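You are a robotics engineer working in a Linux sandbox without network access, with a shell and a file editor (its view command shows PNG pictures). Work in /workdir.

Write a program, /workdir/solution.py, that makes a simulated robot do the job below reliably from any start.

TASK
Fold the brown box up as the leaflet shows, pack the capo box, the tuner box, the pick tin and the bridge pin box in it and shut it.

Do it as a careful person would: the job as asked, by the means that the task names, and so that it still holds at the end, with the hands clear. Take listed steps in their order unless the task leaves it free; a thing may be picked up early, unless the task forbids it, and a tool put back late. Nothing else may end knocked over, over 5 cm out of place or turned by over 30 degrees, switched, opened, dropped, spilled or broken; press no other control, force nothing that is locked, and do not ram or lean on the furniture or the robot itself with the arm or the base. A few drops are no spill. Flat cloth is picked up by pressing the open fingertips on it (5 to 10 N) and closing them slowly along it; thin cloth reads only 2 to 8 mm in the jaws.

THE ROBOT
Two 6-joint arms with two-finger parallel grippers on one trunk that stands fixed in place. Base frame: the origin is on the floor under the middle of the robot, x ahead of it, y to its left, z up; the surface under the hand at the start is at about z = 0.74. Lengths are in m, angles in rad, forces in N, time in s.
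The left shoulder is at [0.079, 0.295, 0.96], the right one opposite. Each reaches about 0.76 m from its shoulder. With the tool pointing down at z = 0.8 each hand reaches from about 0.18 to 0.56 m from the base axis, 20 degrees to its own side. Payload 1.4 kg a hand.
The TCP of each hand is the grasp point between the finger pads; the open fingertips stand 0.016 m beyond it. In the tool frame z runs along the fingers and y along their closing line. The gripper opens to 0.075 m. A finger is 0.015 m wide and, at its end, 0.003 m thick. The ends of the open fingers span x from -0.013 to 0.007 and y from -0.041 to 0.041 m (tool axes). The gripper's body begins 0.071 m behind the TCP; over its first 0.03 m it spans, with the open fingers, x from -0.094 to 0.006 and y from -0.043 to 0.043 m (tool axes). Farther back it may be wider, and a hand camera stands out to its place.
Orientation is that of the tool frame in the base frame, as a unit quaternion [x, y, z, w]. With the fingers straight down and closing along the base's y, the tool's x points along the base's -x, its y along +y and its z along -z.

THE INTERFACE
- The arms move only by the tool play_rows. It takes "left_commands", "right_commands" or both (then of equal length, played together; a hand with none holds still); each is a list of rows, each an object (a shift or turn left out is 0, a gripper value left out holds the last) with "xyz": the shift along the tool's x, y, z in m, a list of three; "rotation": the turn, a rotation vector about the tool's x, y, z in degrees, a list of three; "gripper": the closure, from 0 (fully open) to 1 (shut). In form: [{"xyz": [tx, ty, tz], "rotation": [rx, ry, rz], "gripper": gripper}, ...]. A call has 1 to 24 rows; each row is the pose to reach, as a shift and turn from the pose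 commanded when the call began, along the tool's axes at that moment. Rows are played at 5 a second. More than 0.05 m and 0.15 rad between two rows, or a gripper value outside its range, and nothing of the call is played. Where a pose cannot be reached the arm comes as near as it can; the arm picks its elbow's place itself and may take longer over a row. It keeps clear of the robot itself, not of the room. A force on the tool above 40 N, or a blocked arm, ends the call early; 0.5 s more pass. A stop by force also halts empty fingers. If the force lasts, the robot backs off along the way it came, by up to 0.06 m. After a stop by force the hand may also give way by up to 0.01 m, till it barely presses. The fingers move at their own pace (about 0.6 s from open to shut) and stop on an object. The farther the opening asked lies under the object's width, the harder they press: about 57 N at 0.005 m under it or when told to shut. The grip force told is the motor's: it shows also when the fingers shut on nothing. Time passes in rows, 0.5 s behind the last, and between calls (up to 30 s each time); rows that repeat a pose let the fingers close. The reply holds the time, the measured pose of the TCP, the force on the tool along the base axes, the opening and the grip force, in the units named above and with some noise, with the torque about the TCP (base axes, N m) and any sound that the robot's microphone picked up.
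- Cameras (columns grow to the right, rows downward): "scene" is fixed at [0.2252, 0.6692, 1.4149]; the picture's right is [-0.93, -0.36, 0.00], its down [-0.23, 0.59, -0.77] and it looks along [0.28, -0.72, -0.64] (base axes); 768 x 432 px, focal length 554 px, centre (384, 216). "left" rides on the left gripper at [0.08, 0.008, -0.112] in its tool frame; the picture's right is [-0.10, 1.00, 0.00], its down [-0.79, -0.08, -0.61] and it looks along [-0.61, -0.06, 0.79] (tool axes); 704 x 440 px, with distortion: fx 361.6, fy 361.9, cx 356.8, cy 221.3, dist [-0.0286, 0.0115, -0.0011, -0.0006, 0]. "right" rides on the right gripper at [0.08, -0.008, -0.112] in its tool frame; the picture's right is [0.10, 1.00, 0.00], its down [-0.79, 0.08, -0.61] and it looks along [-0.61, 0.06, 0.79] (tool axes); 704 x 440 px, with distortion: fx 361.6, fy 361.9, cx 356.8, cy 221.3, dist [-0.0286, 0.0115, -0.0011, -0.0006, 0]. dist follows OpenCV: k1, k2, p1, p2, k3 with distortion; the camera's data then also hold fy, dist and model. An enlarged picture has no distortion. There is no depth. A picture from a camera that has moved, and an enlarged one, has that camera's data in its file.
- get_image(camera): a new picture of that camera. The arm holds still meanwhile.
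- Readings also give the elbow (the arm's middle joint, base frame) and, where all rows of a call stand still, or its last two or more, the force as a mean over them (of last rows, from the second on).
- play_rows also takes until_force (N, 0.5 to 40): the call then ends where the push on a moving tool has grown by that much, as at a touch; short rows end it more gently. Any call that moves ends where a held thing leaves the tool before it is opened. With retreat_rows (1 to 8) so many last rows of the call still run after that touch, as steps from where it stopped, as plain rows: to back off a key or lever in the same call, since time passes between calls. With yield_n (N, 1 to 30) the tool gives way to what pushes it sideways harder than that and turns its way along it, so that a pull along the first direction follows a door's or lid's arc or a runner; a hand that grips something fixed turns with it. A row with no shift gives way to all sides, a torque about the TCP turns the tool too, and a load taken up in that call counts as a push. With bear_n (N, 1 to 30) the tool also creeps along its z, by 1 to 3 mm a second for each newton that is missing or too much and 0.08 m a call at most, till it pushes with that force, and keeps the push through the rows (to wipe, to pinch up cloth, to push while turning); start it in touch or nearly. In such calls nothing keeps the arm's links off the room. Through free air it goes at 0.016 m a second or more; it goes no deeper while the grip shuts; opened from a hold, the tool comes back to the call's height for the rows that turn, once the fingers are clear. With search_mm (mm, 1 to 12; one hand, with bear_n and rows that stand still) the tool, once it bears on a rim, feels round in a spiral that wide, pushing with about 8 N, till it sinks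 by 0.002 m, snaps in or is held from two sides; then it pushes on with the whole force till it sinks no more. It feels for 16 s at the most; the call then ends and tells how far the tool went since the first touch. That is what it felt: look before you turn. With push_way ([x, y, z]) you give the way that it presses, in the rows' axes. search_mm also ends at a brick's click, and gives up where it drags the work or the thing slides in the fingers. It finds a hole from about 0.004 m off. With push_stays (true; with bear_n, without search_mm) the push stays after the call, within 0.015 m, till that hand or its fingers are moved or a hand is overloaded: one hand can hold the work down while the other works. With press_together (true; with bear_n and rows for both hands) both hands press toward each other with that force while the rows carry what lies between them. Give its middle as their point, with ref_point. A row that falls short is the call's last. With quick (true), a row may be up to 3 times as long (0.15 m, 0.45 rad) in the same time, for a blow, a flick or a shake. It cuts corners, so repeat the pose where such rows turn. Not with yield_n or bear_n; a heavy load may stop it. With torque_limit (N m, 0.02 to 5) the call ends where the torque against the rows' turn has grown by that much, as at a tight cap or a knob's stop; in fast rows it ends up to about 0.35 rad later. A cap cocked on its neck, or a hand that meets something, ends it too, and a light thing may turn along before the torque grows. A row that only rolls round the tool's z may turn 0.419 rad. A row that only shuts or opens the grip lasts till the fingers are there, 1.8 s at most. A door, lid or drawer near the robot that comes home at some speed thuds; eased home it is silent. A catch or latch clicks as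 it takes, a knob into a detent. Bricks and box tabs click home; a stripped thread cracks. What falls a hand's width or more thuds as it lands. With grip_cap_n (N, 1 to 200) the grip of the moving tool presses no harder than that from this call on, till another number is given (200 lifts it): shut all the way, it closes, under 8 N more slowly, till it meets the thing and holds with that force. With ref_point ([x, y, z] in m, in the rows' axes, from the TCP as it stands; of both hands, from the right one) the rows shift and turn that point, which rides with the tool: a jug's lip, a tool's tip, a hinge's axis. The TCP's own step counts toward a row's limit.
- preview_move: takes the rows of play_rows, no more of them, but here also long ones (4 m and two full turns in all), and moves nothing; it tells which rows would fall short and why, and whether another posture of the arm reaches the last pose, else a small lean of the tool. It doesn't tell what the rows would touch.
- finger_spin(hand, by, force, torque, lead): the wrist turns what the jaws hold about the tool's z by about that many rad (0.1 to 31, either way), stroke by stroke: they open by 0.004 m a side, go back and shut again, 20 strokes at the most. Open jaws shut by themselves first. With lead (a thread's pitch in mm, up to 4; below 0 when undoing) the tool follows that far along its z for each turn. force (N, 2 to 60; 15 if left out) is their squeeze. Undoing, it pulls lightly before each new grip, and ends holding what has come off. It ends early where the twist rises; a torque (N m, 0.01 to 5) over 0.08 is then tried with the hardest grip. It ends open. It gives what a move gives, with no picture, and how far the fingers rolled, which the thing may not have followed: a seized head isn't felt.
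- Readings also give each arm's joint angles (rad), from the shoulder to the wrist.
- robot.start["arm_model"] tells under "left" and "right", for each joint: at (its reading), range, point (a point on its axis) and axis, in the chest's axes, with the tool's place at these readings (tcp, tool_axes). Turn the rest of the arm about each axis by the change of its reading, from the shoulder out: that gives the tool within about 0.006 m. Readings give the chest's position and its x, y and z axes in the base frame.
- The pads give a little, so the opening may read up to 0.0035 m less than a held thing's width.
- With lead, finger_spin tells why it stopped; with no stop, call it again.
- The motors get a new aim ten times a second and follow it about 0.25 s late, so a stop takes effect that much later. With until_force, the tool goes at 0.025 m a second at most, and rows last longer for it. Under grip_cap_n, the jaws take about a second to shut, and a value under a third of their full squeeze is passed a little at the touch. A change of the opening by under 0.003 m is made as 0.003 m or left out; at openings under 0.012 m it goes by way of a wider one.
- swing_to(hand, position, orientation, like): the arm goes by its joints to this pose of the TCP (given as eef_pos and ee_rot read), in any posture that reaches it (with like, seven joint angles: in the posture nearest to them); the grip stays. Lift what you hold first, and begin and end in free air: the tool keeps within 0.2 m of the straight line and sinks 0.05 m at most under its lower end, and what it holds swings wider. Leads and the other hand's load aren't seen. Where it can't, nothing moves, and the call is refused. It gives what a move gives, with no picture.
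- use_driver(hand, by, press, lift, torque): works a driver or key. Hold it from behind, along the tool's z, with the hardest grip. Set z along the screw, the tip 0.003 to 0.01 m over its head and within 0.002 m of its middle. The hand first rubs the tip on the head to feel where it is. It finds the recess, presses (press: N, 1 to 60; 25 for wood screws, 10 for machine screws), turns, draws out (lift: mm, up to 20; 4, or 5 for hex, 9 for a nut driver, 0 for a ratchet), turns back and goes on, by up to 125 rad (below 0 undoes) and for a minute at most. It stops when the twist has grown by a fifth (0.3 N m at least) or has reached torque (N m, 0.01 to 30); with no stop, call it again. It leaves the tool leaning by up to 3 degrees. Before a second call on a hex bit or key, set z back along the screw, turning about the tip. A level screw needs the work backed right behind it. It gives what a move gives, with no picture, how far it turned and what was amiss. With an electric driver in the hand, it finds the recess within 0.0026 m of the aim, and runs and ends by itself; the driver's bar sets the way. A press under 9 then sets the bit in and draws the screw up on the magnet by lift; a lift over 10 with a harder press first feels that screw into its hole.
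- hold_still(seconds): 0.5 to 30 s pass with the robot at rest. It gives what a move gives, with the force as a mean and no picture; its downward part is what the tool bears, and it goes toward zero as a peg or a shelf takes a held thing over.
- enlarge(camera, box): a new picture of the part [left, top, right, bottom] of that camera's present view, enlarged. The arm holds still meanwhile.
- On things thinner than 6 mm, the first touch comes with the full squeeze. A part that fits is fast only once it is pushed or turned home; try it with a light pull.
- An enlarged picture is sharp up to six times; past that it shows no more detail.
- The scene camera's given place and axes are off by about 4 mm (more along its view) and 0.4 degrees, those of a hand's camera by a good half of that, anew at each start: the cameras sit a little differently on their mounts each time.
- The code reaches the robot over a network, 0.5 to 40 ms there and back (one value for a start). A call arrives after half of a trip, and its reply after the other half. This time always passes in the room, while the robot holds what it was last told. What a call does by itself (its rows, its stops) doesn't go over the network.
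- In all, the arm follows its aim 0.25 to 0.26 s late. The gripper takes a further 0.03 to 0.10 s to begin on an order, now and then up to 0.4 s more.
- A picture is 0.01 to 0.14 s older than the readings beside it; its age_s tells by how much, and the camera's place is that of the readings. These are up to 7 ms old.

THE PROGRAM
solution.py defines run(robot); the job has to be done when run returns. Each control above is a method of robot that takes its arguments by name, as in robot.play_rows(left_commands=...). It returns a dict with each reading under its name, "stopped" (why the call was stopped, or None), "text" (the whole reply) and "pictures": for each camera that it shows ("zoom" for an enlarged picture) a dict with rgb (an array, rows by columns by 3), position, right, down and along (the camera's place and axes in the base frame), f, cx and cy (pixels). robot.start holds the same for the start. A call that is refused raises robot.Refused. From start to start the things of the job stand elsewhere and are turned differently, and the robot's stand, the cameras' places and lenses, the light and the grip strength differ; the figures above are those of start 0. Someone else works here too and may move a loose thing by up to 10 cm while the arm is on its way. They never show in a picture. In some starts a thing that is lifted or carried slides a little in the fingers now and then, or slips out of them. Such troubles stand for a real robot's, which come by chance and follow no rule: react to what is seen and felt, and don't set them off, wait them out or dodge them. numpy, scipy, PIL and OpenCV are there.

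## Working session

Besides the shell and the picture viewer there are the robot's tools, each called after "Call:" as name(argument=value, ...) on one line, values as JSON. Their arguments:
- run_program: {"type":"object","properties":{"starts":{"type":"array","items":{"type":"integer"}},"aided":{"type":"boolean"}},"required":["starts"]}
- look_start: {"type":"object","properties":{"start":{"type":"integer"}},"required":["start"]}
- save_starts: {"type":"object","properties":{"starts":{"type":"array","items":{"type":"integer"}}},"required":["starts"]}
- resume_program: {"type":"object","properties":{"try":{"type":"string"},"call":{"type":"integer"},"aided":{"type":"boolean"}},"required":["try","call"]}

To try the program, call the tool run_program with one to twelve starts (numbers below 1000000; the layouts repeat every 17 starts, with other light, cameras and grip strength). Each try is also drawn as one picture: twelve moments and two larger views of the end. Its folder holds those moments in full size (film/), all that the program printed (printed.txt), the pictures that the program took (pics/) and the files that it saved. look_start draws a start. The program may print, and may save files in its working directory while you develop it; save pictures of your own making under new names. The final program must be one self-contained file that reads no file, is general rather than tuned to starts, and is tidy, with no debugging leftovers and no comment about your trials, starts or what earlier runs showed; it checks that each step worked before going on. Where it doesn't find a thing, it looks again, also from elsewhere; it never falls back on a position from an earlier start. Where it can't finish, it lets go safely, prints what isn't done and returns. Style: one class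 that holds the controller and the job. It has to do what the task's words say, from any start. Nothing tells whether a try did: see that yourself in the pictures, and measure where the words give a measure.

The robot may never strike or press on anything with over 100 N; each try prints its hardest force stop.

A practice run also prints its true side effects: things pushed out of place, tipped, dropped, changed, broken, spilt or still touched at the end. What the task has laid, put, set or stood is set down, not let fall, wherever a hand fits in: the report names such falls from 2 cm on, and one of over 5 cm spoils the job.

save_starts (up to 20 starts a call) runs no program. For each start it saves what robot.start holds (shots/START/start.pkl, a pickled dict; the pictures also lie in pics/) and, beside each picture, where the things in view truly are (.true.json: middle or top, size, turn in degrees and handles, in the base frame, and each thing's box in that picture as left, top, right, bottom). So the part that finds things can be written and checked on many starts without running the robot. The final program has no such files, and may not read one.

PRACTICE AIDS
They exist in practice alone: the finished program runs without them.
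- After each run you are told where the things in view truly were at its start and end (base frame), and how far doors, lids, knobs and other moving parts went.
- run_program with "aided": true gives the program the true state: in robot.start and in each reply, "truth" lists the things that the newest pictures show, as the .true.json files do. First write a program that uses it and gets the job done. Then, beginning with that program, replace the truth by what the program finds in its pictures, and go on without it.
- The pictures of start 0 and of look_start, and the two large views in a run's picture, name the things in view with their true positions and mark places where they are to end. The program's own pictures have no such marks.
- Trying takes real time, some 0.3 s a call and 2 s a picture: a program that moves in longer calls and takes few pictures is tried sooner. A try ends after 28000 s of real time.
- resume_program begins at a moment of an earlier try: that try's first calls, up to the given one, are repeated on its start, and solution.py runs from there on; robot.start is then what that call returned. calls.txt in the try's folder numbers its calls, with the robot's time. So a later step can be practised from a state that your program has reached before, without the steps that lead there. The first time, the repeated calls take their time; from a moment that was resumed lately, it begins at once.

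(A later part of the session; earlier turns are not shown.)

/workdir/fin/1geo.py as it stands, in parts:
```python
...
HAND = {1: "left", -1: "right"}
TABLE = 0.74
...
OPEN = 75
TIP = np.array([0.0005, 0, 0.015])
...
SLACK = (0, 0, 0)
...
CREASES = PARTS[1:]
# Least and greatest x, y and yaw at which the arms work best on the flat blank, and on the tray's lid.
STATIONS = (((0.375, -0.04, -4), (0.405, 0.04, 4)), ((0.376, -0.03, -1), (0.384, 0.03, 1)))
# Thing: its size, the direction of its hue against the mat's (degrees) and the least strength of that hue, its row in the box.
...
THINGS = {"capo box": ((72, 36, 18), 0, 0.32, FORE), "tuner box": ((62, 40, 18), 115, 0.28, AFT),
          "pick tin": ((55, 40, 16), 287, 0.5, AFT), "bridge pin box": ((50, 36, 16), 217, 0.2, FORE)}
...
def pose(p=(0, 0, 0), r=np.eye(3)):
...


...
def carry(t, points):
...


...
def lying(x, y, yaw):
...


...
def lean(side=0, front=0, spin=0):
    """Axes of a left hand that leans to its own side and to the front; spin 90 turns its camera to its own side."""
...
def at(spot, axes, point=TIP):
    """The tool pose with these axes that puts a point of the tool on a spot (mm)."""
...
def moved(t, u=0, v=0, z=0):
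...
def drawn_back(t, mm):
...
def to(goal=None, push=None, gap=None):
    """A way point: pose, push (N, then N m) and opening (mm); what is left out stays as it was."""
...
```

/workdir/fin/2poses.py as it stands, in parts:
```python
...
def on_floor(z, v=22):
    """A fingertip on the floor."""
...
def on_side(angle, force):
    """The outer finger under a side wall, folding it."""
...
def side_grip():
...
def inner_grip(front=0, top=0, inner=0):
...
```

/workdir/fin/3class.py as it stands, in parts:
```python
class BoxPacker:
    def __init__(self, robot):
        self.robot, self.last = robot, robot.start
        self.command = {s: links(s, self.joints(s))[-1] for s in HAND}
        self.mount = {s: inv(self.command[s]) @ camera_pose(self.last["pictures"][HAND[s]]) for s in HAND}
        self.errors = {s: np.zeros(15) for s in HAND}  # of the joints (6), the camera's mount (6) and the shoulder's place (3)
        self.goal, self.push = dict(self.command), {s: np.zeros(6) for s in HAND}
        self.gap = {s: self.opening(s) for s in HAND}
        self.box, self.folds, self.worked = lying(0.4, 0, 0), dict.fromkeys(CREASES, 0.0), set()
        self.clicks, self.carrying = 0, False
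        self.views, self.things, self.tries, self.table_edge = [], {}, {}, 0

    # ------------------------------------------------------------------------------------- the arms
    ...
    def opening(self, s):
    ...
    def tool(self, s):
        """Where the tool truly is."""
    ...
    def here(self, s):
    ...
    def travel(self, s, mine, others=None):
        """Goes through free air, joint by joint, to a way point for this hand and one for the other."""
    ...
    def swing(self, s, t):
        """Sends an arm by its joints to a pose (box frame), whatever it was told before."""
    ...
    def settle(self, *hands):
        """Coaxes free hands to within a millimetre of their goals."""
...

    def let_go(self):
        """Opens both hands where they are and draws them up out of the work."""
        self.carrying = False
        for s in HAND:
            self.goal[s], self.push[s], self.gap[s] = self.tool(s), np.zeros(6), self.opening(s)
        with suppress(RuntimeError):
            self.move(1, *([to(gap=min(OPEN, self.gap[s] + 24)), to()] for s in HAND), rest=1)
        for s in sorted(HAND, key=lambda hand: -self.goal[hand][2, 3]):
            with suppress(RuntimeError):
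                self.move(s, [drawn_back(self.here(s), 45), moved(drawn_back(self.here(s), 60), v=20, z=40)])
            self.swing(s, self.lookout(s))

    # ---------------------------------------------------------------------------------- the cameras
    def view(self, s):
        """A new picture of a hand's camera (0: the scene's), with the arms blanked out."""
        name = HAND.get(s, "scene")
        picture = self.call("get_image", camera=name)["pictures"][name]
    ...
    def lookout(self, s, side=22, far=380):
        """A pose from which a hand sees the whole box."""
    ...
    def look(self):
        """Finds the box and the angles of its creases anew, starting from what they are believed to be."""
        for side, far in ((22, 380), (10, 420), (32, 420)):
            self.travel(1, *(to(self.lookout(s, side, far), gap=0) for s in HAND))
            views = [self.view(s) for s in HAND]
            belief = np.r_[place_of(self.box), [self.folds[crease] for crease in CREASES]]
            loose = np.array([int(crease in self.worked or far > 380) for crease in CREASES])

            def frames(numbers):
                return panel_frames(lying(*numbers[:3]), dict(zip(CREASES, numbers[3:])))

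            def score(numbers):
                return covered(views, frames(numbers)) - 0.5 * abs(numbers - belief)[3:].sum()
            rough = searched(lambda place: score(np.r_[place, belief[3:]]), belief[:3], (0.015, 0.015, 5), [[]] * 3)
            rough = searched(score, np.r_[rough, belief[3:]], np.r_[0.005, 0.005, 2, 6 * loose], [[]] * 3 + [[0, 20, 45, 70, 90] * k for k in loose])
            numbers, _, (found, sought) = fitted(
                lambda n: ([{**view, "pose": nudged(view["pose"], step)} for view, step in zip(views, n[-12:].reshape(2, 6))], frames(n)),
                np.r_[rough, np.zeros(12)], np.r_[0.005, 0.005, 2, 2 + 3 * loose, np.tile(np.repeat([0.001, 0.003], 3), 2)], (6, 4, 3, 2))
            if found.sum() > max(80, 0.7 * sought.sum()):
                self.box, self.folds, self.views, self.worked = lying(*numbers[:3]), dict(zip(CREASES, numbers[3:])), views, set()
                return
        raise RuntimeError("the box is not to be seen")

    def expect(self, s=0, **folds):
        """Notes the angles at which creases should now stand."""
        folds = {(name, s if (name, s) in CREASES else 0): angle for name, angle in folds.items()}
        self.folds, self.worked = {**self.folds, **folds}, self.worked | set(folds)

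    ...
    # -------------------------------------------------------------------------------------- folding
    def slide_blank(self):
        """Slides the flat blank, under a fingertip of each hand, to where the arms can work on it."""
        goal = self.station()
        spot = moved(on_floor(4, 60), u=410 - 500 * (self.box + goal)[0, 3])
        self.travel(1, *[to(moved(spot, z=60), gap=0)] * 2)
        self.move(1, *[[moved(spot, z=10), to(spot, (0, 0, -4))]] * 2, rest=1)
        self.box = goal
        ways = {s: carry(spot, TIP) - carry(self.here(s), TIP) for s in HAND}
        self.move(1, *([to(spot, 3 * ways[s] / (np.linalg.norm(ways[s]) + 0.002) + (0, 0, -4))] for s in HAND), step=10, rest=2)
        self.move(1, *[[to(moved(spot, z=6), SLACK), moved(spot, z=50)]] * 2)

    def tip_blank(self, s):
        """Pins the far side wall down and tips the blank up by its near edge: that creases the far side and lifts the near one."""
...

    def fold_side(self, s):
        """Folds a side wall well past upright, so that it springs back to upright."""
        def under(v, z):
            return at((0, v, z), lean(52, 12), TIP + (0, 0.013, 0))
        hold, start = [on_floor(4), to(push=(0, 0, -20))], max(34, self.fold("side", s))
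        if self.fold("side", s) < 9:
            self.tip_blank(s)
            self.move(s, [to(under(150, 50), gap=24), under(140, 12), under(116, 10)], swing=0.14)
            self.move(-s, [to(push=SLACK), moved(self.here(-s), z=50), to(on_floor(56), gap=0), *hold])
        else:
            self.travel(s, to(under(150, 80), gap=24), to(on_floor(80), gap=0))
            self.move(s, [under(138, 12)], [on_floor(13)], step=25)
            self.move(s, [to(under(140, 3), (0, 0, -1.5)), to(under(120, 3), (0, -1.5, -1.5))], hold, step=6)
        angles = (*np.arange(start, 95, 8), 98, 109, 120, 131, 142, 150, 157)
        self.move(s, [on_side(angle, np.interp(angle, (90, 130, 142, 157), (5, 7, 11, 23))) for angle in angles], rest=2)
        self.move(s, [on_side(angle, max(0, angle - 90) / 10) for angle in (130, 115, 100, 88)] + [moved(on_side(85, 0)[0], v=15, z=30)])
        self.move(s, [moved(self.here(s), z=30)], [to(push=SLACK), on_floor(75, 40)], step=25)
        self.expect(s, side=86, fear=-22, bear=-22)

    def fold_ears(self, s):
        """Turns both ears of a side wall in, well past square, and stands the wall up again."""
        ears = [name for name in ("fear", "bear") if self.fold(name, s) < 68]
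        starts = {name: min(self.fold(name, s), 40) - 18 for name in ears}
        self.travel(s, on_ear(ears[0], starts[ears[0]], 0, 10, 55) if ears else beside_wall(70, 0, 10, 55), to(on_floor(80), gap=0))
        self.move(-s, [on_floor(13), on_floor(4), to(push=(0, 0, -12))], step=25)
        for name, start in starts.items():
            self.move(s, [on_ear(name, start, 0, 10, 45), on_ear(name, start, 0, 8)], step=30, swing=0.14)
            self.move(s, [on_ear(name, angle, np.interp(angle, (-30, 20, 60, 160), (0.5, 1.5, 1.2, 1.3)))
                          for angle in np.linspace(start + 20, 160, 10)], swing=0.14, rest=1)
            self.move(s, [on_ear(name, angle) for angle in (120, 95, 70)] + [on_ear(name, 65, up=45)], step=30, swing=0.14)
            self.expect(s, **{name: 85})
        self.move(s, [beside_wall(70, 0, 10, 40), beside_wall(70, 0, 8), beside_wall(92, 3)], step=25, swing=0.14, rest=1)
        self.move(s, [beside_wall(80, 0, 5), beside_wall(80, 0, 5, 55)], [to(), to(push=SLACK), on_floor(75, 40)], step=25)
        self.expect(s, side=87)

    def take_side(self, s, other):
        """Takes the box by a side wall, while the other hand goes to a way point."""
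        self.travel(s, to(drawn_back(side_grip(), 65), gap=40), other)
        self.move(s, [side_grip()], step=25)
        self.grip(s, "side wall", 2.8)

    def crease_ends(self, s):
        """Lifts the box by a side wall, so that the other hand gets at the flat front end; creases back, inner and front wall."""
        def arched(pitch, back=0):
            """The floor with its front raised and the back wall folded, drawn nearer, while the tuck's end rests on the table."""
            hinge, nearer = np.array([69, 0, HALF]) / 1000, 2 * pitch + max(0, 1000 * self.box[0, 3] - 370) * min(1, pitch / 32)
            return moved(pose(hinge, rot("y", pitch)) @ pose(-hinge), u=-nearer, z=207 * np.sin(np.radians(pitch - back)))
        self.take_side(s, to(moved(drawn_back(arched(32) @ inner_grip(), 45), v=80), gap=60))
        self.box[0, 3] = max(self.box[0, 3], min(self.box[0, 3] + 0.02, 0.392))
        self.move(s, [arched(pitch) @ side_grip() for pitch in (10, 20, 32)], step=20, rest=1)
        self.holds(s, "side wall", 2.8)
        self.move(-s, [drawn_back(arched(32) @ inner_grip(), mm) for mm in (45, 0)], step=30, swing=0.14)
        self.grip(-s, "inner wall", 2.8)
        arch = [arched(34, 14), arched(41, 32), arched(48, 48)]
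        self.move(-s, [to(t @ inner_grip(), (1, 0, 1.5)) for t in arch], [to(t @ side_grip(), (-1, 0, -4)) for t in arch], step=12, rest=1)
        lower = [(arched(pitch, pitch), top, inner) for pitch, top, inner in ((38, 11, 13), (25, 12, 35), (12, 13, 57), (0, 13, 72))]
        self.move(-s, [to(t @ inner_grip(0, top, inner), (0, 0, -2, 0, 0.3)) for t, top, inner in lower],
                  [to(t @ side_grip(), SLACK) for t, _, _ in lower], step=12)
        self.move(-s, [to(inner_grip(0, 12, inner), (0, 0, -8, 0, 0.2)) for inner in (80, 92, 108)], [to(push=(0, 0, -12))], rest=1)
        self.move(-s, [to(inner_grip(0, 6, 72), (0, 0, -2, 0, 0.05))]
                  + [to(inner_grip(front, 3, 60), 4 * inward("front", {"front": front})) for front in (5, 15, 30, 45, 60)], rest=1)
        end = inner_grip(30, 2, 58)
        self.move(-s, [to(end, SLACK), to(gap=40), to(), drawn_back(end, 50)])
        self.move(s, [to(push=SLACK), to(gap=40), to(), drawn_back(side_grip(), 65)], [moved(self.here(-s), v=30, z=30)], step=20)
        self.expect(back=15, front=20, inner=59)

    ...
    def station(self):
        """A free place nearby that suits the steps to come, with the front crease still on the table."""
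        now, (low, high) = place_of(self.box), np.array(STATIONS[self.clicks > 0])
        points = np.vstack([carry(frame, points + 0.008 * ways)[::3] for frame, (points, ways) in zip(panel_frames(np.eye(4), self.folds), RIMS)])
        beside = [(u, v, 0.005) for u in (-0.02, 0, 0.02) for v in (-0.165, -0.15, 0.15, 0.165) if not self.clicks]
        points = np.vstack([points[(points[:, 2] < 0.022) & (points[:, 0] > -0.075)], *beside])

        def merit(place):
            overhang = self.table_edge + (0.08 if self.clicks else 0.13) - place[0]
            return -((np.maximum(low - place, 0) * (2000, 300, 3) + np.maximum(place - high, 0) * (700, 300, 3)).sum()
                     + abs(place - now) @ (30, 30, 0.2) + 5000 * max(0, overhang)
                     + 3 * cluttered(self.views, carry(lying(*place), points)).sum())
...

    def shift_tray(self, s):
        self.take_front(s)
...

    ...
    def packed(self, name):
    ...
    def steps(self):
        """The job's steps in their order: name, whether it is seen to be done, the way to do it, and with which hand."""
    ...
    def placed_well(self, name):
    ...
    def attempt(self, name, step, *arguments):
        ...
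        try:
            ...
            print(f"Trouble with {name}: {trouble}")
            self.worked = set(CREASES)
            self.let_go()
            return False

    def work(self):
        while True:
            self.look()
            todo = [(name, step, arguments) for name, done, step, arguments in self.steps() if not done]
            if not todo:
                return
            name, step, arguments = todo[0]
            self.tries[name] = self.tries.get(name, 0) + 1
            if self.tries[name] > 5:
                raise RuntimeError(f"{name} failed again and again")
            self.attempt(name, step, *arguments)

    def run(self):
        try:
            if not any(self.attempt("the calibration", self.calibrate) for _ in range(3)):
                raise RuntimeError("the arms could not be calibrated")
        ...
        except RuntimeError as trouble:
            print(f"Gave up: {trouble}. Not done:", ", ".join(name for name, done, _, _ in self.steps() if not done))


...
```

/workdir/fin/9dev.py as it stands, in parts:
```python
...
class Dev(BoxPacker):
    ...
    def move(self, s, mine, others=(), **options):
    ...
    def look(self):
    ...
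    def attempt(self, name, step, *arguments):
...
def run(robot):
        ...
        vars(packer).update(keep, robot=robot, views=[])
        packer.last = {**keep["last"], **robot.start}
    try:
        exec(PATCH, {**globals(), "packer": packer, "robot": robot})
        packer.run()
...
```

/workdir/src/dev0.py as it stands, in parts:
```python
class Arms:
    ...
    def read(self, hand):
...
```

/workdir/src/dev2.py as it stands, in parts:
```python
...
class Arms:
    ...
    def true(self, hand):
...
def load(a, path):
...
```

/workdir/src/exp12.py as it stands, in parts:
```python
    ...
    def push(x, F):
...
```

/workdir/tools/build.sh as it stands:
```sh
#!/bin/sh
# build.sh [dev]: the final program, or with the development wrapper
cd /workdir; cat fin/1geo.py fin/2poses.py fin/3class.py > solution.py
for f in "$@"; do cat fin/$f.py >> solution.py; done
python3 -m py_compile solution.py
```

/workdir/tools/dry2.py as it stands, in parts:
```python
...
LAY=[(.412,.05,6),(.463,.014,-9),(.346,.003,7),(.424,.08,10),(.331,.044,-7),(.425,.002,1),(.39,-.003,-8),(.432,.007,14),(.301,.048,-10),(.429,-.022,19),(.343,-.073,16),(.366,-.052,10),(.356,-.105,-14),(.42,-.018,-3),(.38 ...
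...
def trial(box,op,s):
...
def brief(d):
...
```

```bash
cd /workdir && ls shots/0 shots/0/pics && python3 - <<'E'
import json,glob,numpy as np
for k in range(17):
    T={}
    for f in glob.glob(f'shots/{k}/pics/*.true.json'):
        d=json.load(open(f))
        d=d if isinstance(d,list) else d.get('things',d)
        for t in d: T[t['name']]=t
    b=T['brown box']; c=np.array(b['centre']); yaw=(b['yaw']+180)%180-90
    R=np.array([[np.cos(np.radians(yaw)),np.sin(np.radians(yaw))],[-np.sin(np.radians(yaw)),np.cos(np.radians(yaw))]])
    out=[]
    for n,t in T.items():
        if n.startswith('brown') or 'centre' not in t: continue
        p=R@(np.array(t['centre'][:2])-c[:2])*1000
        if abs(p[1])<260 and -200<p[0]<360: out.append('%s(%.0f,%.0f)'%(n[:9],*p))
    print(k,'%.0f %.0f %.0f'%(c[0]*1000,c[1]*1000,yaw),' '.join(out))
E
```

```text
shots/0:
pics
start.pkl

shots/0/pics:
000_left.json
000_left.png
000_left.true.json
000_right.json
000_right.png
000_right.true.json
000_scene.json
000_scene.png
000_scene.true.json
0 412 50 6 capo box(102,200) tuner box(-111,-224) pick tin(257,202) bridge pi(223,-190)
1 463 14 -9 capo box(-84,207) pick tin(120,189) bridge pi(137,-184)
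2 346 3 7 capo box(20,231) tuner box(89,-235) pick tin(176,192) bridge pi(167,-237)
3 424 80 10 capo box(-114,213) tuner box(-5,-233) pick tin(-16,196) bridge pi(-122,-207)
4 331 44 -7 capo box(5,198) tuner box(45,-232) pick tin(157,193) bridge pi(180,-215)
5 425 2 1 capo box(31,190) pick tin(-183,212) bridge pi(-14,-205)
6 390 -3 -8 capo box(-149,214) pick tin(39,211) bridge pi(79,-185)
7 432 7 14 capo box(4,233) tuner box(-185,-201) pick tin(118,188) bridge pi(-7,-248)
8 301 48 -10 capo box(-40,199) tuner box(67,-248) bridge pi(143,-191)
9 429 -22 19 capo box(-18,218) tuner box(82,-205) pick tin(99,200) bridge pi(-187,-145)
10 343 -73 16 capo box(213,243) tuner box(126,-247) pick tin(51,233) bridge pi(-44,-202)
11 366 -52 10 capo box(-49,213) tuner box(172,-156) pick tin(243,181)
12 356 -105 -14 capo box(-129,207) tuner box(238,-167) pick tin(-46,242) bridge pi(69,-258)
13 420 -18 -3 capo box(23,216) tuner box(-43,-205) bridge pi(164,-215)
14 381 -81 -5 capo box(-111,179) tuner box(23,-227) pick tin(58,235) bridge pi(221,-176)
15 355 -131 13 tuner box(116,-197) pick tin(129,226) bridge pi(32,-200)
16 365 -7 -20 capo box(-185,246) tuner box(-44,-203) pick tin(-140,172) bridge pi(85,-250)
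```

```bash
cd /workdir && cat > tmp/d1.py <<'E'
import sys; sys.path.insert(0,'/workdir/tools')
from dry2 import *
for k,b in enumerate(LAY):
    u=np.clip(0.39-b[0],-0.04,0.045); c=(b[0]+u*np.cos(np.radians(b[2])),b[1]+u*np.sin(np.radians(b[2])),b[2])
    out=[]
    for op in ('first','second'):
      for s in HAND:
        d=trial(c,op,s); w=d.w
        out.append(brief(d))
    print('%2d %.3f %6.3f %3d'%(k,*b),' | '.join(out))
E
python3 tmp/d1.py
```

```text
 0 0.412  0.050   6  0.55 0.97  53   62 |  0.27 0.98  53   73 |  0.57 1.25  55   66 |  0.60 1.25  55   78
 1 0.463  0.014  -9  0.40 1.21  50  102 |  0.21 0.67  53   86 |  0.47 1.34  55  102 |  0.52 1.34  55   87
 2 0.346  0.003   7  0.42 0.84  53   58 |  0.41 1.13  53   73 |  0.64 1.38  55   62 |  0.62 1.38  55   76
 3 0.424  0.080  10  0.49 0.94  53   50 |  0.19 0.98  53   72 |  0.46 1.15  55   50 |  0.54 1.15  55   73
 4 0.331  0.044  -7  0.61 1.28  46   63 |  0.30 0.71  53   45 |  0.61 1.30  55   65 |  0.62 1.32  55   48
 5 0.425  0.002   1  0.42 0.97  53   71 |  0.42 1.01  53   71 |  0.64 1.41  55   81 |  0.64 1.41  55   84
 6 0.390 -0.003  -8  0.43 1.17  53   74 |  0.40 0.80  53   55 |  0.62 1.39  55   75 |  0.65 1.40  55   58
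 7 0.432  0.007  14  0.34 0.64  53   38 |  0.45 1.27  44   67 |  0.56 1.30  55   38 |  0.48 1.27  55   69
 8 0.301  0.048 -10  0.61 1.20  40   27 |  0.35 0.67  48    6 |  0.61 1.20  55   30 |  0.47 1.23  55    7
 9 0.429 -0.022  19  0.21 0.44  40   17 |  0.33 1.11  35   55 |  0.46 1.13  55   17 |  0.31 1.11  55   59
10 0.343 -0.073  16  0.15 0.43  38   23 |  0.41 1.11  35   56 |  0.51 1.13  55   23 |  0.39 1.11  55   58
11 0.366 -0.052  10  0.21 0.60  52   49 |  0.59 1.25  43   72 |  0.61 1.28  55   50 |  0.57 1.25  55   72
12 0.356 -0.105 -14  0.06 0.93  53   62 |  0.33 0.94  53   34 |  0.39 1.00  55   65 |  0.31 1.00  55   34
13 0.420 -0.018  -3  0.37 1.01  53   72 |  0.46 0.96  53   69 |  0.63 1.36  55   82 |  0.63 1.36  55   78
14 0.381 -0.081  -5  0.15 0.83  53   73 |  0.53 1.08  53   65 |  0.55 1.13  55   78 |  0.50 1.13  55   70
15 0.355 -0.131  13 -0.12 0.28  36   37 |  0.37 1.01  33   65 |  0.51 1.01  55   38 |  0.29 1.01  55   66
16 0.365 -0.007 -20  0.35 1.19  39   49 |  0.39 0.56  49   10 |  0.33 1.19  55   54 |  0.42 1.21  55   10
```

```bash
cd /workdir && cp -r fin tmp/fin_v1 && python3 - <<'E'
import re
p='fin/3class.py'; t=open(p).read()
def sub(a,b,n=1):
    global t
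    assert t.count(a)>=1,a
    t=t.replace(a,b,n)
def method(name,new):
    global t
    m=re.search(r'    def %s\(self.*?(?=\n    def |\n    # ---|\n\n\ndef )'%name,t,re.S); assert m,name
    t=t[:m.start()]+new.rstrip('\n')+('\n' if new else '')+t[m.end()+(0 if new else 1):]
method('let_go','''    def let_go(self):
        """Slackens and opens both hands where they are, and draws them up out of the work."""
        self.carrying = False
        for s in HAND:
            self.goal[s], self.push[s], self.gap[s] = self.tool(s), np.zeros(6), self.opening(s)
        with suppress(RuntimeError):
            self.move(1, [to(), to()], [to(), to()])
            self.move(1, *([to(gap=min(OPEN, self.gap[s] + 24)), to()] for s in HAND), rest=1)
        for s in sorted(HAND, key=lambda hand: -self.goal[hand][2, 3]):
            with suppress(RuntimeError):
                self.move(s, [drawn_back(self.here(s), 45), moved(drawn_back(self.here(s), 60), v=20, z=40)])
                self.travel(s, self.lookout(s))
        for s in HAND:
            with suppress(RuntimeError):
                self.swing(s, self.lookout(s))
''')
method('slide_blank','')
method('fold_side','''    def fold_side(self, s):
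        """Folds a side wall well past upright, so that it springs back to upright; works where along it the arms reach best."""
        middle = self.box
        self.box = middle @ pose((np.clip(0.39 - middle[0, 3], -0.04, 0.045), 0, 0))
        try:
            self.turn_side(s)
        finally:
            self.box = middle

    def turn_side(self, s):
        def under(v, z):
            return at((0, v, z), lean(52, 12), TIP + (0, 0.013, 0))
        hold, start = [on_floor(4), to(push=(0, 0, -20))], max(34, self.fold("side", s))
        if self.fold("side", s) < 9:
            self.tip_blank(s)
            self.move(s, [to(under(150, 50), gap=24), under(140, 12), under(116, 10)], swing=0.14)
            self.move(-s, [to(push=SLACK), moved(self.here(-s), z=50), to(on_floor(56), gap=0), *hold])
        else:
            self.travel(s, to(under(150, 80), gap=24), to(on_floor(80), gap=0))
            low = 4.5 + min(15, max(0, self.fold("side", s) - 15) / 4)
            self.move(s, [under(137, 16), under(137, low + 2)], [on_floor(13), *hold], step=20)
            self.move(s, [under(137, low)])
            self.settle(s)
            self.move(s, [under(128, low + 0.5), under(120, low + 3)], step=5)
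        angles = (*np.arange(start, 95, 8), 98, 109, 120, 131, 142, 150, 157)
        self.move(s, [on_side(angle, np.interp(angle, (90, 130, 142, 157), (5, 7, 11, 23))) for angle in angles], rest=2)
        for force in (27, 30):
            if carry(self.tool(s), TIP)[2] > TABLE + 0.0145:
                self.move(s, [on_side(157, force)], rest=2)
        self.move(s, [on_side(angle, max(0, angle - 90) / 10) for angle in (130, 115, 100, 88)] + [moved(on_side(85, 0)[0], v=15, z=30)])
        self.move(s, [moved(self.here(s), z=30)], [to(push=SLACK), on_floor(75, 40)], step=25)
        self.expect(s, side=86, fear=-22, bear=-22)
''')
sub('''2 * pitch + max(0, 1000 * self.box[0, 3] - 370) * min(1, pitch / 32)''','''2 * pitch + (1000 * self.box[0, 3] - 382) * min(1, pitch / 32)''')
sub('''        self.take_side(s, to(moved(drawn_back(arched(32) @ inner_grip(), 45), v=80), gap=60))
        self.box[0, 3] = max(self.box[0, 3], min(self.box[0, 3] + 0.02, 0.392))
''','''        self.take_side(s, to(moved(drawn_back(arched(32) @ inner_grip(), 10), v=75), gap=60))
''')
sub('''        self.move(-s, [drawn_back(arched(32) @ inner_grip(), mm) for mm in (45, 0)], step=30, swing=0.14)
''','''        self.move(-s, [drawn_back(arched(32) @ inner_grip(), mm) for mm in (10, 0)], step=30, swing=0.14)
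''')
method('shift_tray','''    def shift(self, s):
        """Carries the box by a side wall, just off the table, to its station."""
        goal = self.station()
        self.take_side(s)
        self.move(s, [moved(side_grip(), z=8)])
        self.box = goal
        self.move(s, [moved(side_grip(), z=8), side_grip()], step=12, swing=0.06, rest=1)
        self.move(s, [to(gap=40), to(), drawn_back(side_grip(), 65)], step=20)
''')
sub('def take_side(self, s, other):','def take_side(self, s, other=None):')
method('expect','''    def expect(self, s=0, **folds):
        """Notes the angles at which creases should now stand."""
        self.folds.update({(name, s if (name, s) in CREASES else 0): angle for name, angle in folds.items()})
''')
sub('loose = np.array([int(crease in self.worked or far > 380) for crease in CREASES])','loose = np.array([int(name in self.worked) for name, _ in CREASES])')
sub('self.box, self.folds, self.views, self.worked = lying(*numbers[:3]), dict(zip(CREASES, numbers[3:])), views, set()','self.box, self.folds, self.views = lying(*numbers[:3]), dict(zip(CREASES, numbers[3:])), views')
sub('dict.fromkeys(CREASES, 0.0), set()','dict.fromkeys(CREASES, 0.0), ()')
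method('steps','''    def tray_steps(self):
        """Steps in their order: name, whether it is seen to be done, the creases that it works, and the way to do it."""
        fold, s = self.fold, self.nearer_hand()
        first = s if max(fold("side", 1), fold("side", -1)) < 9 else max(HAND, key=lambda hand: fold("side", hand))
        rolled, ears = self.clicks > 0 or fold("front") > 75 and fold("top") + fold("inner") > 115, "side fear bear"
        for hand in (first, -first):
            yield f"the {HAND[hand]} side", rolled or fold("side", hand) > 68, ears, self.fold_side, hand
        yield "placing the box", rolled or self.placed_well("placing the box"), "side", self.shift, s
        for hand in (-first, first):
            yield f"the {HAND[hand]} ears", rolled or min(fold("fear", hand), fold("bear", hand), fold("side", hand) - 12) > 68, ears, self.fold_ears, hand
        yield "creasing the ends", rolled or (fold("inner") > 40 and fold("front") > 10), "side back front top inner", self.crease_ends, s
        yield "the front wall", rolled, "side fear front top inner", self.roll_front, -s
        yield "the tabs", self.clicks > 0, "front top inner", self.latch, -s

    def lid_steps(self):
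        fold, s = self.fold, self.nearer_hand()
        yield "placing the tray", self.placed_well("placing the tray"), "", self.shift, s
        yield "the lid", fold("back") > 30 and fold("lid") > 28, "back lid", self.raise_lid, -s
        for hand in HAND:
            yield f"the {HAND[hand]} wing", fold("wing", hand) > 84, "back lid wing", self.fold_wing, hand
        yield "the tuck", fold("tuck") > 38, "back lid tuck", self.fold_tuck, -s

    def packing_steps(self):
        for name in THINGS:
            yield f"packing the {name}", self.packed(name), "", self.pack, name

    def shutting_steps(self):
        back, lid = self.fold("back"), self.fold("lid")
        yield "shutting the lid", back > 80 and back + lid > 172, "back lid wing tuck", self.shut, -self.nearer_hand()

    def nearer_hand(self):
        return 1 if self.box[1, 3] > 0 else -1
''')
sub('''            self.worked = set(CREASES)
''','')
method('work','''    def work(self):
        """Goes through the stages; within each it always does the first step that is not seen to be done."""
        self.look()
        while self.stages:
            todo = [step for step in getattr(self, self.stages[0])() if not step[1]]
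            if not todo:
                self.stages.pop(0)
                continue
            name, _, creases, step, argument = todo[0]
            self.tries[name], self.worked = self.tries.get(name, 0) + 1, creases.split()
            if self.tries[name] > 5:
                raise RuntimeError(f"{name} failed again and again")
            self.attempt(name, step, argument)
            self.look()
''')
sub('''", ".join(name for name, done, _, _ in self.steps() if not done))''','''", ".join(step[0] for stage in self.stages for step in getattr(self, stage)() if not step[1]))''')
sub('''        self.clicks, self.carrying = 0, False
''','''        self.clicks, self.carrying = 0, False
        self.stages = ["tray_steps", "lid_steps", "packing_steps", "shutting_steps"]
''')
sub('''        beside = [(u, v, 0.005) for u in (-0.02, 0, 0.02) for v in (-0.165, -0.15, 0.15, 0.165) if not self.clicks]
        points = np.vstack([points[(points[:, 2] < 0.022) & (points[:, 0] > -0.075)], *beside])
''','''        points = points[(points[:, 2] < 0.022) & (points[:, 0] > -0.075)]
''')
open(p,'w').write(t)
p='fin/1geo.py'; t=open(p).read()
sub('STATIONS = (((0.375, -0.04, -4), (0.405, 0.04, 4))','STATIONS = (((0.39, -0.04, -4), (0.405, 0.04, 4))')
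open(p,'w').write(t)
p='fin/9dev.py'; t=open(p).read()
sub('''        packer.last = {**keep["last"], **robot.start}
''','''        packer.last = {**keep["last"], **robot.start}
        if "stages" not in keep: packer.stages, packer.worked = ["tray_steps", "lid_steps", "packing_steps", "shutting_steps"], {c[0] for c in packer.worked}
''')
open(p,'w').write(t)
E
cat > fin/opts.py <<'E'
STOP, STOP_AT, TRACE, SNAP, WATCH, PATCH = ("the front wall",), 1, (), False, (), ""
E
sh tools/build.sh 9dev && sed -n '/def tip_blank/,/def fold_ears/p' fin/3class.py | head -30; python3 tools/dry2.py one 0.39 0.04 0 crease_ends; python3 tools/dry2.py one 0.43 0.02 0 crease_ends
```

```text
    def tip_blank(self, s):
        """Pins the far side wall down and tips the blank up by its near edge: that creases the far side and lifts the near one."""
        def pin(z):
            return at((-20, 102, z), lean(33, 0, 90), CORNER)

        def tipping(tilt):
            squeeze, lift = np.interp(tilt, (0, 15), (4.5, 9)), np.interp(tilt, (0, 20), (0, 1.8))
            return to(on_blank_edge(tilt), rot("x", tilt) @ (0, -squeeze, lift))
        self.travel(s, to(on_blank_edge(0, 8, 70), gap=OPEN), to(pin(70), gap=OPEN))
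        if self.fold("side", -s) > 10:
            self.move(-s, [pin(15), pin(3), to(push=(0, 0, -22))], step=10)
            return
        self.move(s, [on_blank_edge(0, 7, 15)], [pin(15)], rest=1)
        self.settle(1, -1)
        self.move(s, [on_blank_edge(0, 4), to(push=(0, 0, -4))], [pin(3), to(push=(0, 0, -22))], step=6)
        self.move(s, [to(on_blank_edge(0), (0, -4.5, -4))], step=2, rest=1)
        self.move(s, [tipping(tilt) for tilt in (0.5, 2, 5, *range(9, 46, 4), 39, 33, 27, 21)])
        self.move(s, [to(on_blank_edge(19), SLACK), on_blank_edge(19, 25)])
        self.expect(-s, side=18)

    def fold_side(self, s):
        """Folds a side wall well past upright, so that it springs back to upright; works where along it the arms reach best."""
        middle = self.box
        self.box = middle @ pose((np.clip(0.39 - middle[0, 3], -0.04, 0.045), 0, 0))
        try:
            self.turn_side(s)
        finally:
            self.box = middle

    def turn_side(self, s):
crease_ends t=34 reach 0.172 crease_ends:958 1 [0.41 0.7  1.25 1.36 1.48 0.41]; j6 1.186 crease_ends:968 -1; arms 0.022 crease_ends:971; plate 0.011 crease_ends:968 -1; hit 0.081 take_side:947 1 ('floor', 0); low 0.082 take_side:947 1;
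crease_ends t=35 reach 0.150 crease_ends:958 1 [0.45 0.74 1.19 1.39 1.47 0.45]; j6 1.080 crease_ends:968 -1; arms 0.027 crease_ends:971; plate 0.021 crease_ends:965 -1; hit 0.081 take_side:947 1 ('floor', 0); low 0.082 take_side:947 1;
```

Call:
run_program(starts=[0,8,1], aided=true)

```text
start 0: the program ran to its end; ended at 274 s after 135 calls; force stops 0; side effects: none; picture: runs/073_start0/film.png
truly, at the start (base frame, m): brown box middle [0.412, 0.05, 0.741], turned -84.0 degrees; capo box middle [0.492, 0.26, 0.749], turned -39.0 degrees; brown box inside top [0.414, 0.05, 0.743], turned -84.0 degrees; tuner box middle [0.325, -0.184, 0.749], turned -121.0 degrees; pick tin middle [0.646, 0.278, 0.748], turned -124.0 degrees; bridge pin box middle [0.654, -0.116, 0.748], turned 15.0 degrees; brown box left front ear middle [0.306, 0.148, 0.741], turned to -0.0 degrees (shut 90.0, open 0.0); brown box left side middle [0.4, 0.159, 0.741], turned to 0.0 degrees (shut 90.0, open 0.0); brown box left back ear middle [0.491, 0.169, 0.741], turned to 0.0 degrees (shut 90.0, open 0.0); brown box front wall middle [0.321, 0.04, 0.741], turned to -0.0 degrees (shut 90.0, open 0.0); patch lead middle [0.353, -0.4, 0.743]; power lead middle [0.353, -0.488, 0.743]; brown box wall top middle [0.295, 0.037, 0.741], turned to -0.0 degrees (shut 90.0, open 0.0); brown box inner wall middle [0.27, 0.034, 0.741], turned to 0.0 degrees (shut 90.0, open 0.0); power lead middle [0.353, -0.312, 0.743]; brown box back wall middle [0.503, 0.06, 0.741], turned to -0.0 degrees (shut 90.0, open 0.0)
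truly, at the end (base frame, m): brown box middle [0.407, 0.035, 0.741], turned -87.0 degrees; capo box middle [0.492, 0.26, 0.749], turned -39.0 degrees; brown box inside top [0.408, 0.036, 0.743], turned -87.0 degrees; tuner box middle [0.325, -0.184, 0.749], turned -121.0 degrees; pick tin middle [0.646, 0.278, 0.748], turned -124.0 degrees; bridge pin box middle [0.654, -0.116, 0.748], turned 15.0 degrees; brown box right side middle [0.412, -0.052, 0.764], turned to 87.9 degrees (shut 90.0, open 0.0); brown box left side middle [0.402, 0.122, 0.764], turned to 88.7 degrees (shut 90.0, open 0.0); brown box right front ear middle [0.341, -0.027, 0.765], turned to 83.9 degrees (shut 90.0, open 0.0); brown box left front ear middle [0.334, 0.09, 0.765], turned to 82.5 degrees (shut 90.0, open 0.0); brown box inner wall middle [0.289, 0.029, 0.786], turned to 59.1 degrees (shut 90.0, open 0.0); brown box left back ear middle [0.471, 0.101, 0.764], turned to 84.5 degrees (shut 90.0, open 0.0); brown box right back ear middle [0.478, -0.023, 0.765], turned to 85.7 degrees (shut 90.0, open 0.0); brown box wall top middle [0.294, 0.029, 0.762], turned to 1.1 degrees (shut 90.0, open 0.0); brown box front wall middle [0.317, 0.03, 0.751], turned to 25.4 degrees (shut 90.0, open 0.0); brown box left lid wing middle [0.578, 0.144, 0.772], turned to 1.3 degrees (shut 90.0, open 0.0)
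truly, parts that move: brown box left front ear turns from 90 (shut) to 0 (open) degrees: -0 at the start, -75.5 to 161.6 on the way, 82.5 at the end; brown box left side turns from 90 (shut) to 0 (open) degrees: 0 at the start, 0 to 160 on the way, 88.7 at the end; brown box left back ear turns from 90 (shut) to 0 (open) degrees: 0 at the start, -75.4 to 166 on the way, 84.5 at the end; brown box front wall turns from 90 (shut) to 0 (open) degrees: -0 at the start, -2.9 to 57.8 on the way, 25.4 at the end; brown box wall top turns from 90 (shut) to 0 (open) degrees: -0 at the start, -1.2 to 9.9 on the way, 1.1 at the end; brown box inner wall turns from 90 (shut) to 0 (open) degrees: 0 at the start, -1.4 to 116.5 on the way, 59.1 at the end; brown box back wall turns from 90 (shut) to 0 (open) degrees: -0 at the start, -0.5 to 45.4 on the way, 15.6 at the end; brown box right side turns from 90 (shut) to 0 (open) degrees: 0 at the start, 0 to 160.7 on the way, 87.9 at the end
== the calibration ()
calibrated t=73 cpu 9.3 box [408.   54.1   7.2]
   left [-0.5 -1.3  0.4  1.3  1.7 -1.2] [-0.1 -2.   1.9] [ 0.19 -0.24 -0.04] [ 0.7 -5.1 -3. ]
   right [ 1.1 -1.6  0.  -0.3  2.1 -2.6] [-0.1 -0.7 -1.4] [ 0.07  0.13 -0.07] [-0.9  5.1 -4.5]
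look[43] t=76 cpu 0.5 box 407 54 7.2 off -5 4 1 
== the left side (1,)
look[65] t=128 cpu 0.9 box 407 53 7.5 off -5 4 0 Lside=92 Rside=10 Lfear=-38 Lbear=-38
== the right side (-1,)
look[82] t=160 cpu 0.9 box 406 53 7.4 off -6 4 0 Lside=92 Rside=93 Lfear=-38 Rfear=-40 Lbear=-39 Rbear=-41
== placing the box (1,)
look[91] t=174 cpu 0.7 box 403 40 4.2 off -5 3 1 Lside=92 Rside=92 Lfear=-37 Rfear=-39 Lbear=-39 Rbear=-41
== the left ears (1,)
look[104] t=205 cpu 0.9 box 404 40 4.2 off -4 3 1 Lside=95(90) Rside=93(90) Lfear=85 Rfear=-40 Lbear=85 Rbear=-41
== the right ears (-1,)
look[117] t=238 cpu 1.1 box 404 41 4.2 off -4 4 1 Lside=95(90) Rside=96(92) Lfear=85 Rfear=85 Lbear=85 Rbear=87
== creasing the ends (1,)
look[132] t=274 cpu 1.0 box 403 39 4.1 off -4 4 1 front=23 top=9(1) inner=55(59) back=12 lid=4 Lside=94(89) Rside=92(88) Lfear=85 Rfear=85 Lbear=85 Rbear=87
stop before the front wall
end c135 t=274 box 407 35 z741 yaw 3 tilt 0 Rside=88 Lside=89 Rfear=84 Lfear=82 inner=59 Lbear=84 Rbear=86 front=25

start 8: the program ran to its end; ended at 369 s after 149 calls; force stops 0; side effects: none; picture: runs/073_start8/film.png
truly, at the start (base frame, m): brown box middle [0.301, 0.048, 0.741], turned -100.0 degrees; capo box middle [0.296, 0.251, 0.749], turned 150.0 degrees; brown box inside top [0.302, 0.048, 0.743], turned -100.0 degrees; tuner box middle [0.324, -0.208, 0.749], turned -77.0 degrees; pick tin middle [0.354, 0.349, 0.748], turned 167.0 degrees; bridge pin box middle [0.409, -0.165, 0.748], turned 94.0 degrees; brown box right side middle [0.281, -0.059, 0.741], turned to 0.0 degrees (shut 90.0, open 0.0); brown box right front ear middle [0.189, -0.042, 0.741], turned to -0.0 degrees (shut 90.0, open 0.0); brown box right back ear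 middle [0.371, -0.075, 0.741], turned to 0.0 degrees (shut 90.0, open 0.0); brown box front wall middle [0.211, 0.065, 0.741], turned to -0.0 degrees (shut 90.0, open 0.0); brown box wall top middle [0.185, 0.069, 0.741], turned to -0.0 degrees (shut 90.0, open 0.0); brown box back wall middle [0.391, 0.032, 0.741], turned to -0.0 degrees (shut 90.0, open 0.0); brown box left side middle [0.32, 0.156, 0.741], turned to 0.0 degrees (shut 90.0, open 0.0); brown box inner wall middle [0.16, 0.074, 0.741], turned to -0.0 degrees (shut 90.0, open 0.0); brown box left back ear middle [0.41, 0.139, 0.741], turned to 0.0 degrees (shut 90.0, open 0.0); brown box right lid wing middle [0.461, -0.081, 0.741], turned to 0.0 degrees (shut 90.0, open 0.0)
truly, at the end (base frame, m): brown box middle [0.3, 0.042, 0.741], turned -102.0 degrees; capo box middle [0.296, 0.251, 0.749], turned 150.0 degrees; brown box inside top [0.301, 0.041, 0.743], turned -102.0 degrees; tuner box middle [0.324, -0.208, 0.749], turned -77.0 degrees; pick tin middle [0.354, 0.349, 0.748], turned 167.0 degrees; bridge pin box middle [0.409, -0.165, 0.748], turned 94.0 degrees; brown box left side middle [0.318, 0.127, 0.764], turned to 89.0 degrees (shut 90.0, open 0.0); brown box left front ear middle [0.235, 0.162, 0.764], turned to -37.3 degrees (shut 90.0, open 0.0); brown box right side middle [0.277, -0.065, 0.743], turned to 3.1 degrees (shut 90.0, open 0.0); brown box right back ear middle [0.366, -0.084, 0.743], turned to 0.7 degrees (shut 90.0, open 0.0); brown box left back ear middle [0.406, 0.121, 0.764], turned to -31.4 degrees (shut 90.0, open 0.0); brown box right front ear middle [0.185, -0.045, 0.743], turned to 0.0 degrees (shut 90.0, open 0.0); brown box right lid wing middle [0.456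, -0.093, 0.742], turned to 1.1 degrees (shut 90.0, open 0.0); brown box front wall middle [0.21, 0.061, 0.742], turned to 0.5 degrees (shut 90.0, open 0.0); brown box back wall middle [0.389, 0.023, 0.742], turned to 0.0 degrees (shut 90.0, open 0.0); power plug middle [0.36, -0.291, 0.746], turned -90.0 degrees
truly, parts that move: brown box right side turns from 90 (shut) to 0 (open) degrees: 0 at the start, 0 to 3.3 on the way, 3.1 at the end; brown box right front ear turns from 90 (shut) to 0 (open) degrees: -0 at the start, -0 to 0.1 on the way, 0 at the end; brown box right back ear turns from 90 (shut) to 0 (open) degrees: 0 at the start, 0 to 0.8 on the way, 0.7 at the end; brown box front wall turns from 90 (shut) to 0 (open) degrees: -0 at the start, -0 to 1.1 on the way, 0.5 at the end; brown box wall top turns from 90 (shut) to 0 (open) degrees: -0 at the start, -0.9 to -0 on the way, -0.6 at the end; brown box back wall turns from 90 (shut) to 0 (open) degrees: -0 at the start, -0 to 0.3 on the way, 0 at the end; brown box left side turns from 90 (shut) to 0 (open) degrees: 0 at the start, 0 to 159.8 on the way, 89 at the end; brown box inner wall turns from 90 (shut) to 0 (open) degrees: -0 at the start, -0 to -0 on the way, -0 at the end
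== the calibration ()
calibrated t=74 cpu 9.5 box [297.   53.3  -9.7]
   left [-0.7 -2.   1.1  1.   1.3 -4.2] [ 2.5 -0.8  1.3] [0.2  0.13 0.18] [ 0.9 -5.4 -4.4]
   right [-0.2 -2.   2.  -1.8 -0.5  3.2] [-2.2  0.2  3.6] [-0.03 -0.08 -0.06] [-0.7  5.4 -1.1]
look[43] t=76 cpu 0.5 box 296 54 -9.5 off -5 6 0 
== the left side (1,)
look[64] t=126 cpu 0.8 box 294 44 -11.1 off -4 5 1 Lside=7
== the left side (1,)
look[86] t=178 cpu 1.0 box 294 44 -11.0 off -4 5 1 Lside=91 Rside=0 Lfear=-39 Lbear=-35
== the right side (-1,)
look[98] t=216 cpu 1.1 box 294 44 -10.9 off -4 5 1 Lside=91 Rside=1 Lfear=-40 Lbear=-32
== the right side (-1,)
look[110] t=254 cpu 1.1 box 294 44 -10.9 off -4 5 1 Lside=91 Rside=0(3) Lfear=-39 Lbear=-30 Rbear=3
== the right side (-1,)
look[122] t=293 cpu 1.0 box 295 46 -11.3 off -5 4 1 Lside=91 Rside=0 Lfear=-39 Lbear=-30
== the right side (-1,)
look[134] t=331 cpu 1.0 box 295 47 -11.3 off -5 5 1 Lside=91 Rside=0(3) Lfear=-39 Lbear=-31
== the right side (-1,)
look[146] t=369 cpu 0.9 box 295 47 -11.4 off -5 5 1 Lside=91 Rside=-0(3) Lfear=-38 Lbear=-30
Gave up: the right side failed again and again. Not done: the right side, placing the box, the right ears, the left ears, creasing the ends, the front wall, the tabs, placing the tray, the lid, the left wing, the right wing, the tuck, packing the capo box, packing the tuner box, packing the pick tin, packing the bridge pin box, shutting the lid
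end c149 t=369 box 300 42 z741 yaw -12 tilt 0 Lside=89 Lfear=-37 Rside=3 Lbear=-31

start 1: the program ran to its end; ended at 271 s after 135 calls; force stops 0; side effects: none; picture: runs/073_start1/film.png
truly, at the start (base frame, m): brown box middle [0.463, 0.014, 0.741], turned -99.0 degrees; capo box middle [0.412, 0.232, 0.749], turned -27.0 degrees; brown box inside top [0.465, 0.014, 0.743], turned -99.0 degrees; tuner box middle [0.37, -0.255, 0.749], turned 92.0 degrees; pick tin middle [0.611, 0.182, 0.748], turned -154.0 degrees; bridge pin box middle [0.57, -0.189, 0.748], turned -2.0 degrees; brown box left front ear middle [0.386, 0.136, 0.741], turned to -0.0 degrees (shut 90.0, open 0.0); brown box inner wall middle [0.321, 0.035, 0.741], turned to 0.0 degrees (shut 90.0, open 0.0); brown box wall top middle [0.347, 0.031, 0.741], turned to -0.0 degrees (shut 90.0, open 0.0); brown box front wall middle [0.372, 0.028, 0.741], turned to -0.0 degrees (shut 90.0, open 0.0); brown box left side middle [0.479, 0.122, 0.741], turned to 0.0 degrees (shut 90.0, open 0.0); patch lead middle [0.353, -0.45, 0.743]; power lead middle [0.353, -0.538, 0.743]; power lead middle [0.353, -0.362, 0.743]; brown box right front ear middle [0.353, -0.08, 0.741], turned to -0.0 degrees (shut 90.0, open 0.0); patch plug middle [0.47, -0.471, 0.747], turned -90.0 degrees
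truly, at the end (base frame, m): brown box middle [0.426, 0.01, 0.741], turned -94.0 degrees; capo box middle [0.412, 0.232, 0.749], turned -27.0 degrees; brown box inside top [0.427, 0.01, 0.743], turned -94.0 degrees; tuner box middle [0.37, -0.255, 0.749], turned 92.0 degrees; pick tin middle [0.611, 0.182, 0.748], turned -154.0 degrees; bridge pin box middle [0.57, -0.189, 0.748], turned -2.0 degrees; brown box right side middle [0.42, -0.078, 0.764], turned to 86.0 degrees (shut 90.0, open 0.0); brown box left side middle [0.432, 0.097, 0.764], turned to 88.1 degrees (shut 90.0, open 0.0); brown box left front ear middle [0.361, 0.073, 0.765], turned to 83.9 degrees (shut 90.0, open 0.0); brown box right front ear middle [0.353, -0.045, 0.766], turned to 83.0 degrees (shut 90.0, open 0.0); brown box right back ear middle [0.49, -0.057, 0.766], turned to 84.1 degrees (shut 90.0, open 0.0); brown box left back ear middle [0.497, 0.067, 0.765], turned to 85.6 degrees (shut 90.0, open 0.0); brown box inner wall middle [0.304, 0.018, 0.78], turned to 61.1 degrees (shut 90.0, open 0.0); brown box wall top middle [0.311, 0.018, 0.757], turned to 1.0 degrees (shut 90.0, open 0.0); brown box front wall middle [0.335, 0.016, 0.749], turned to 19.0 degrees (shut 90.0, open 0.0); brown box right lid wing middle [0.595, -0.101, 0.772], turned to 1.3 degrees (shut 90.0, open 0.0)
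truly, parts that move: brown box left front ear turns from 90 (shut) to 0 (open) degrees: -0 at the start, -78.3 to 163.6 on the way, 83.9 at the end; brown box inner wall turns from 90 (shut) to 0 (open) degrees: 0 at the start, -1.3 to 120.3 on the way, 61.1 at the end; brown box wall top turns from 90 (shut) to 0 (open) degrees: -0 at the start, -1.1 to 6.8 on the way, 1 at the end; brown box front wall turns from 90 (shut) to 0 (open) degrees: -0 at the start, -5.7 to 50.6 on the way, 19 at the end; brown box left side turns from 90 (shut) to 0 (open) degrees: 0 at the start, 0 to 160.8 on the way, 88.1 at the end; brown box right front ear turns from 90 (shut) to 0 (open) degrees: -0 at the start, -73 to 162.1 on the way, 83 at the end; brown box right side turns from 90 (shut) to 0 (open) degrees: 0 at the start, 0 to 159.6 on the way, 86 at the end; brown box back wall turns from 90 (shut) to 0 (open) degrees: -0 at the start, -0.4 to 45.5 on the way, 15.8 at the end
== the calibration ()
calibrated t=73 cpu 9.7 box [462.3   8.2  -8.8]
   left [-0.5 -1.7  0.5 -0.8 -1.7  1.2] [ 0.8 -2.  -1.8] [-0.22  0.03  0.11] [-0.3 -3.1 -3.7]
   right [-0.4 -1.6  1.  -0.4  1.3 -3.1] [ 0.3 -1.9  4.2] [-0.03  0.05 -0.18] [ 0.3  3.5 -3.1]
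look[43] t=76 cpu 0.5 box 461 8 -8.7 off -2 -6 0 
== the left side (1,)
look[66] t=130 cpu 0.9 box 461 7 -8.6 off -2 -6 -1 Lside=87 Rside=10 Lfear=-42 Lbear=-42
== the right side (-1,)
look[82] t=160 cpu 0.9 box 460 7 -8.6 off -3 -6 -1 Lside=87 Rside=89 Lfear=-42 Rfear=-37 Lbear=-42 Rbear=-37
== placing the box (1,)
look[91] t=172 cpu 0.6 box 428 8 -4.1 off -2 -6 -0 Lside=91 Rside=89 Lfear=-42 Rfear=-36 Lbear=-42 Rbear=-37
== the right ears (-1,)
look[104] t=204 cpu 0.9 box 428 8 -4.0 off -2 -6 -0 Lside=92 Rside=92(87) Lfear=-41 Rfear=80 Lbear=-43 Rbear=85
== the left ears (1,)
look[117] t=235 cpu 1.0 box 429 8 -4.0 off -1 -6 0 Lside=97(92) Rside=93(87) Lfear=86 Rfear=83 Lbear=86 Rbear=85
== creasing the ends (1,)
look[132] t=271 cpu 1.0 box 424 4 -4.0 off -2 -6 -0 front=17 top=10(1) inner=57(61) back=11 lid=6 Lside=93(88) Rside=91(86) Lfear=86 Rfear=84 Lbear=86 Rbear=85
stop before the front wall
end c135 t=271 box 426 10 z741 yaw -4 tilt 0 Rside=86 Lside=88 Lfear=84 Rfear=83 Rbear=84 Lbear=86 inner=61 front=19
```

```bash
cd /workdir && cat > fin/opts.py <<'E'
STOP, STOP_AT, TRACE, SNAP, WATCH, PATCH = ("the left side","the right side"), 2, ("the left side",), True, ("side",), ""
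E
sh tools/build.sh 9dev
```

```text
(no output)
```

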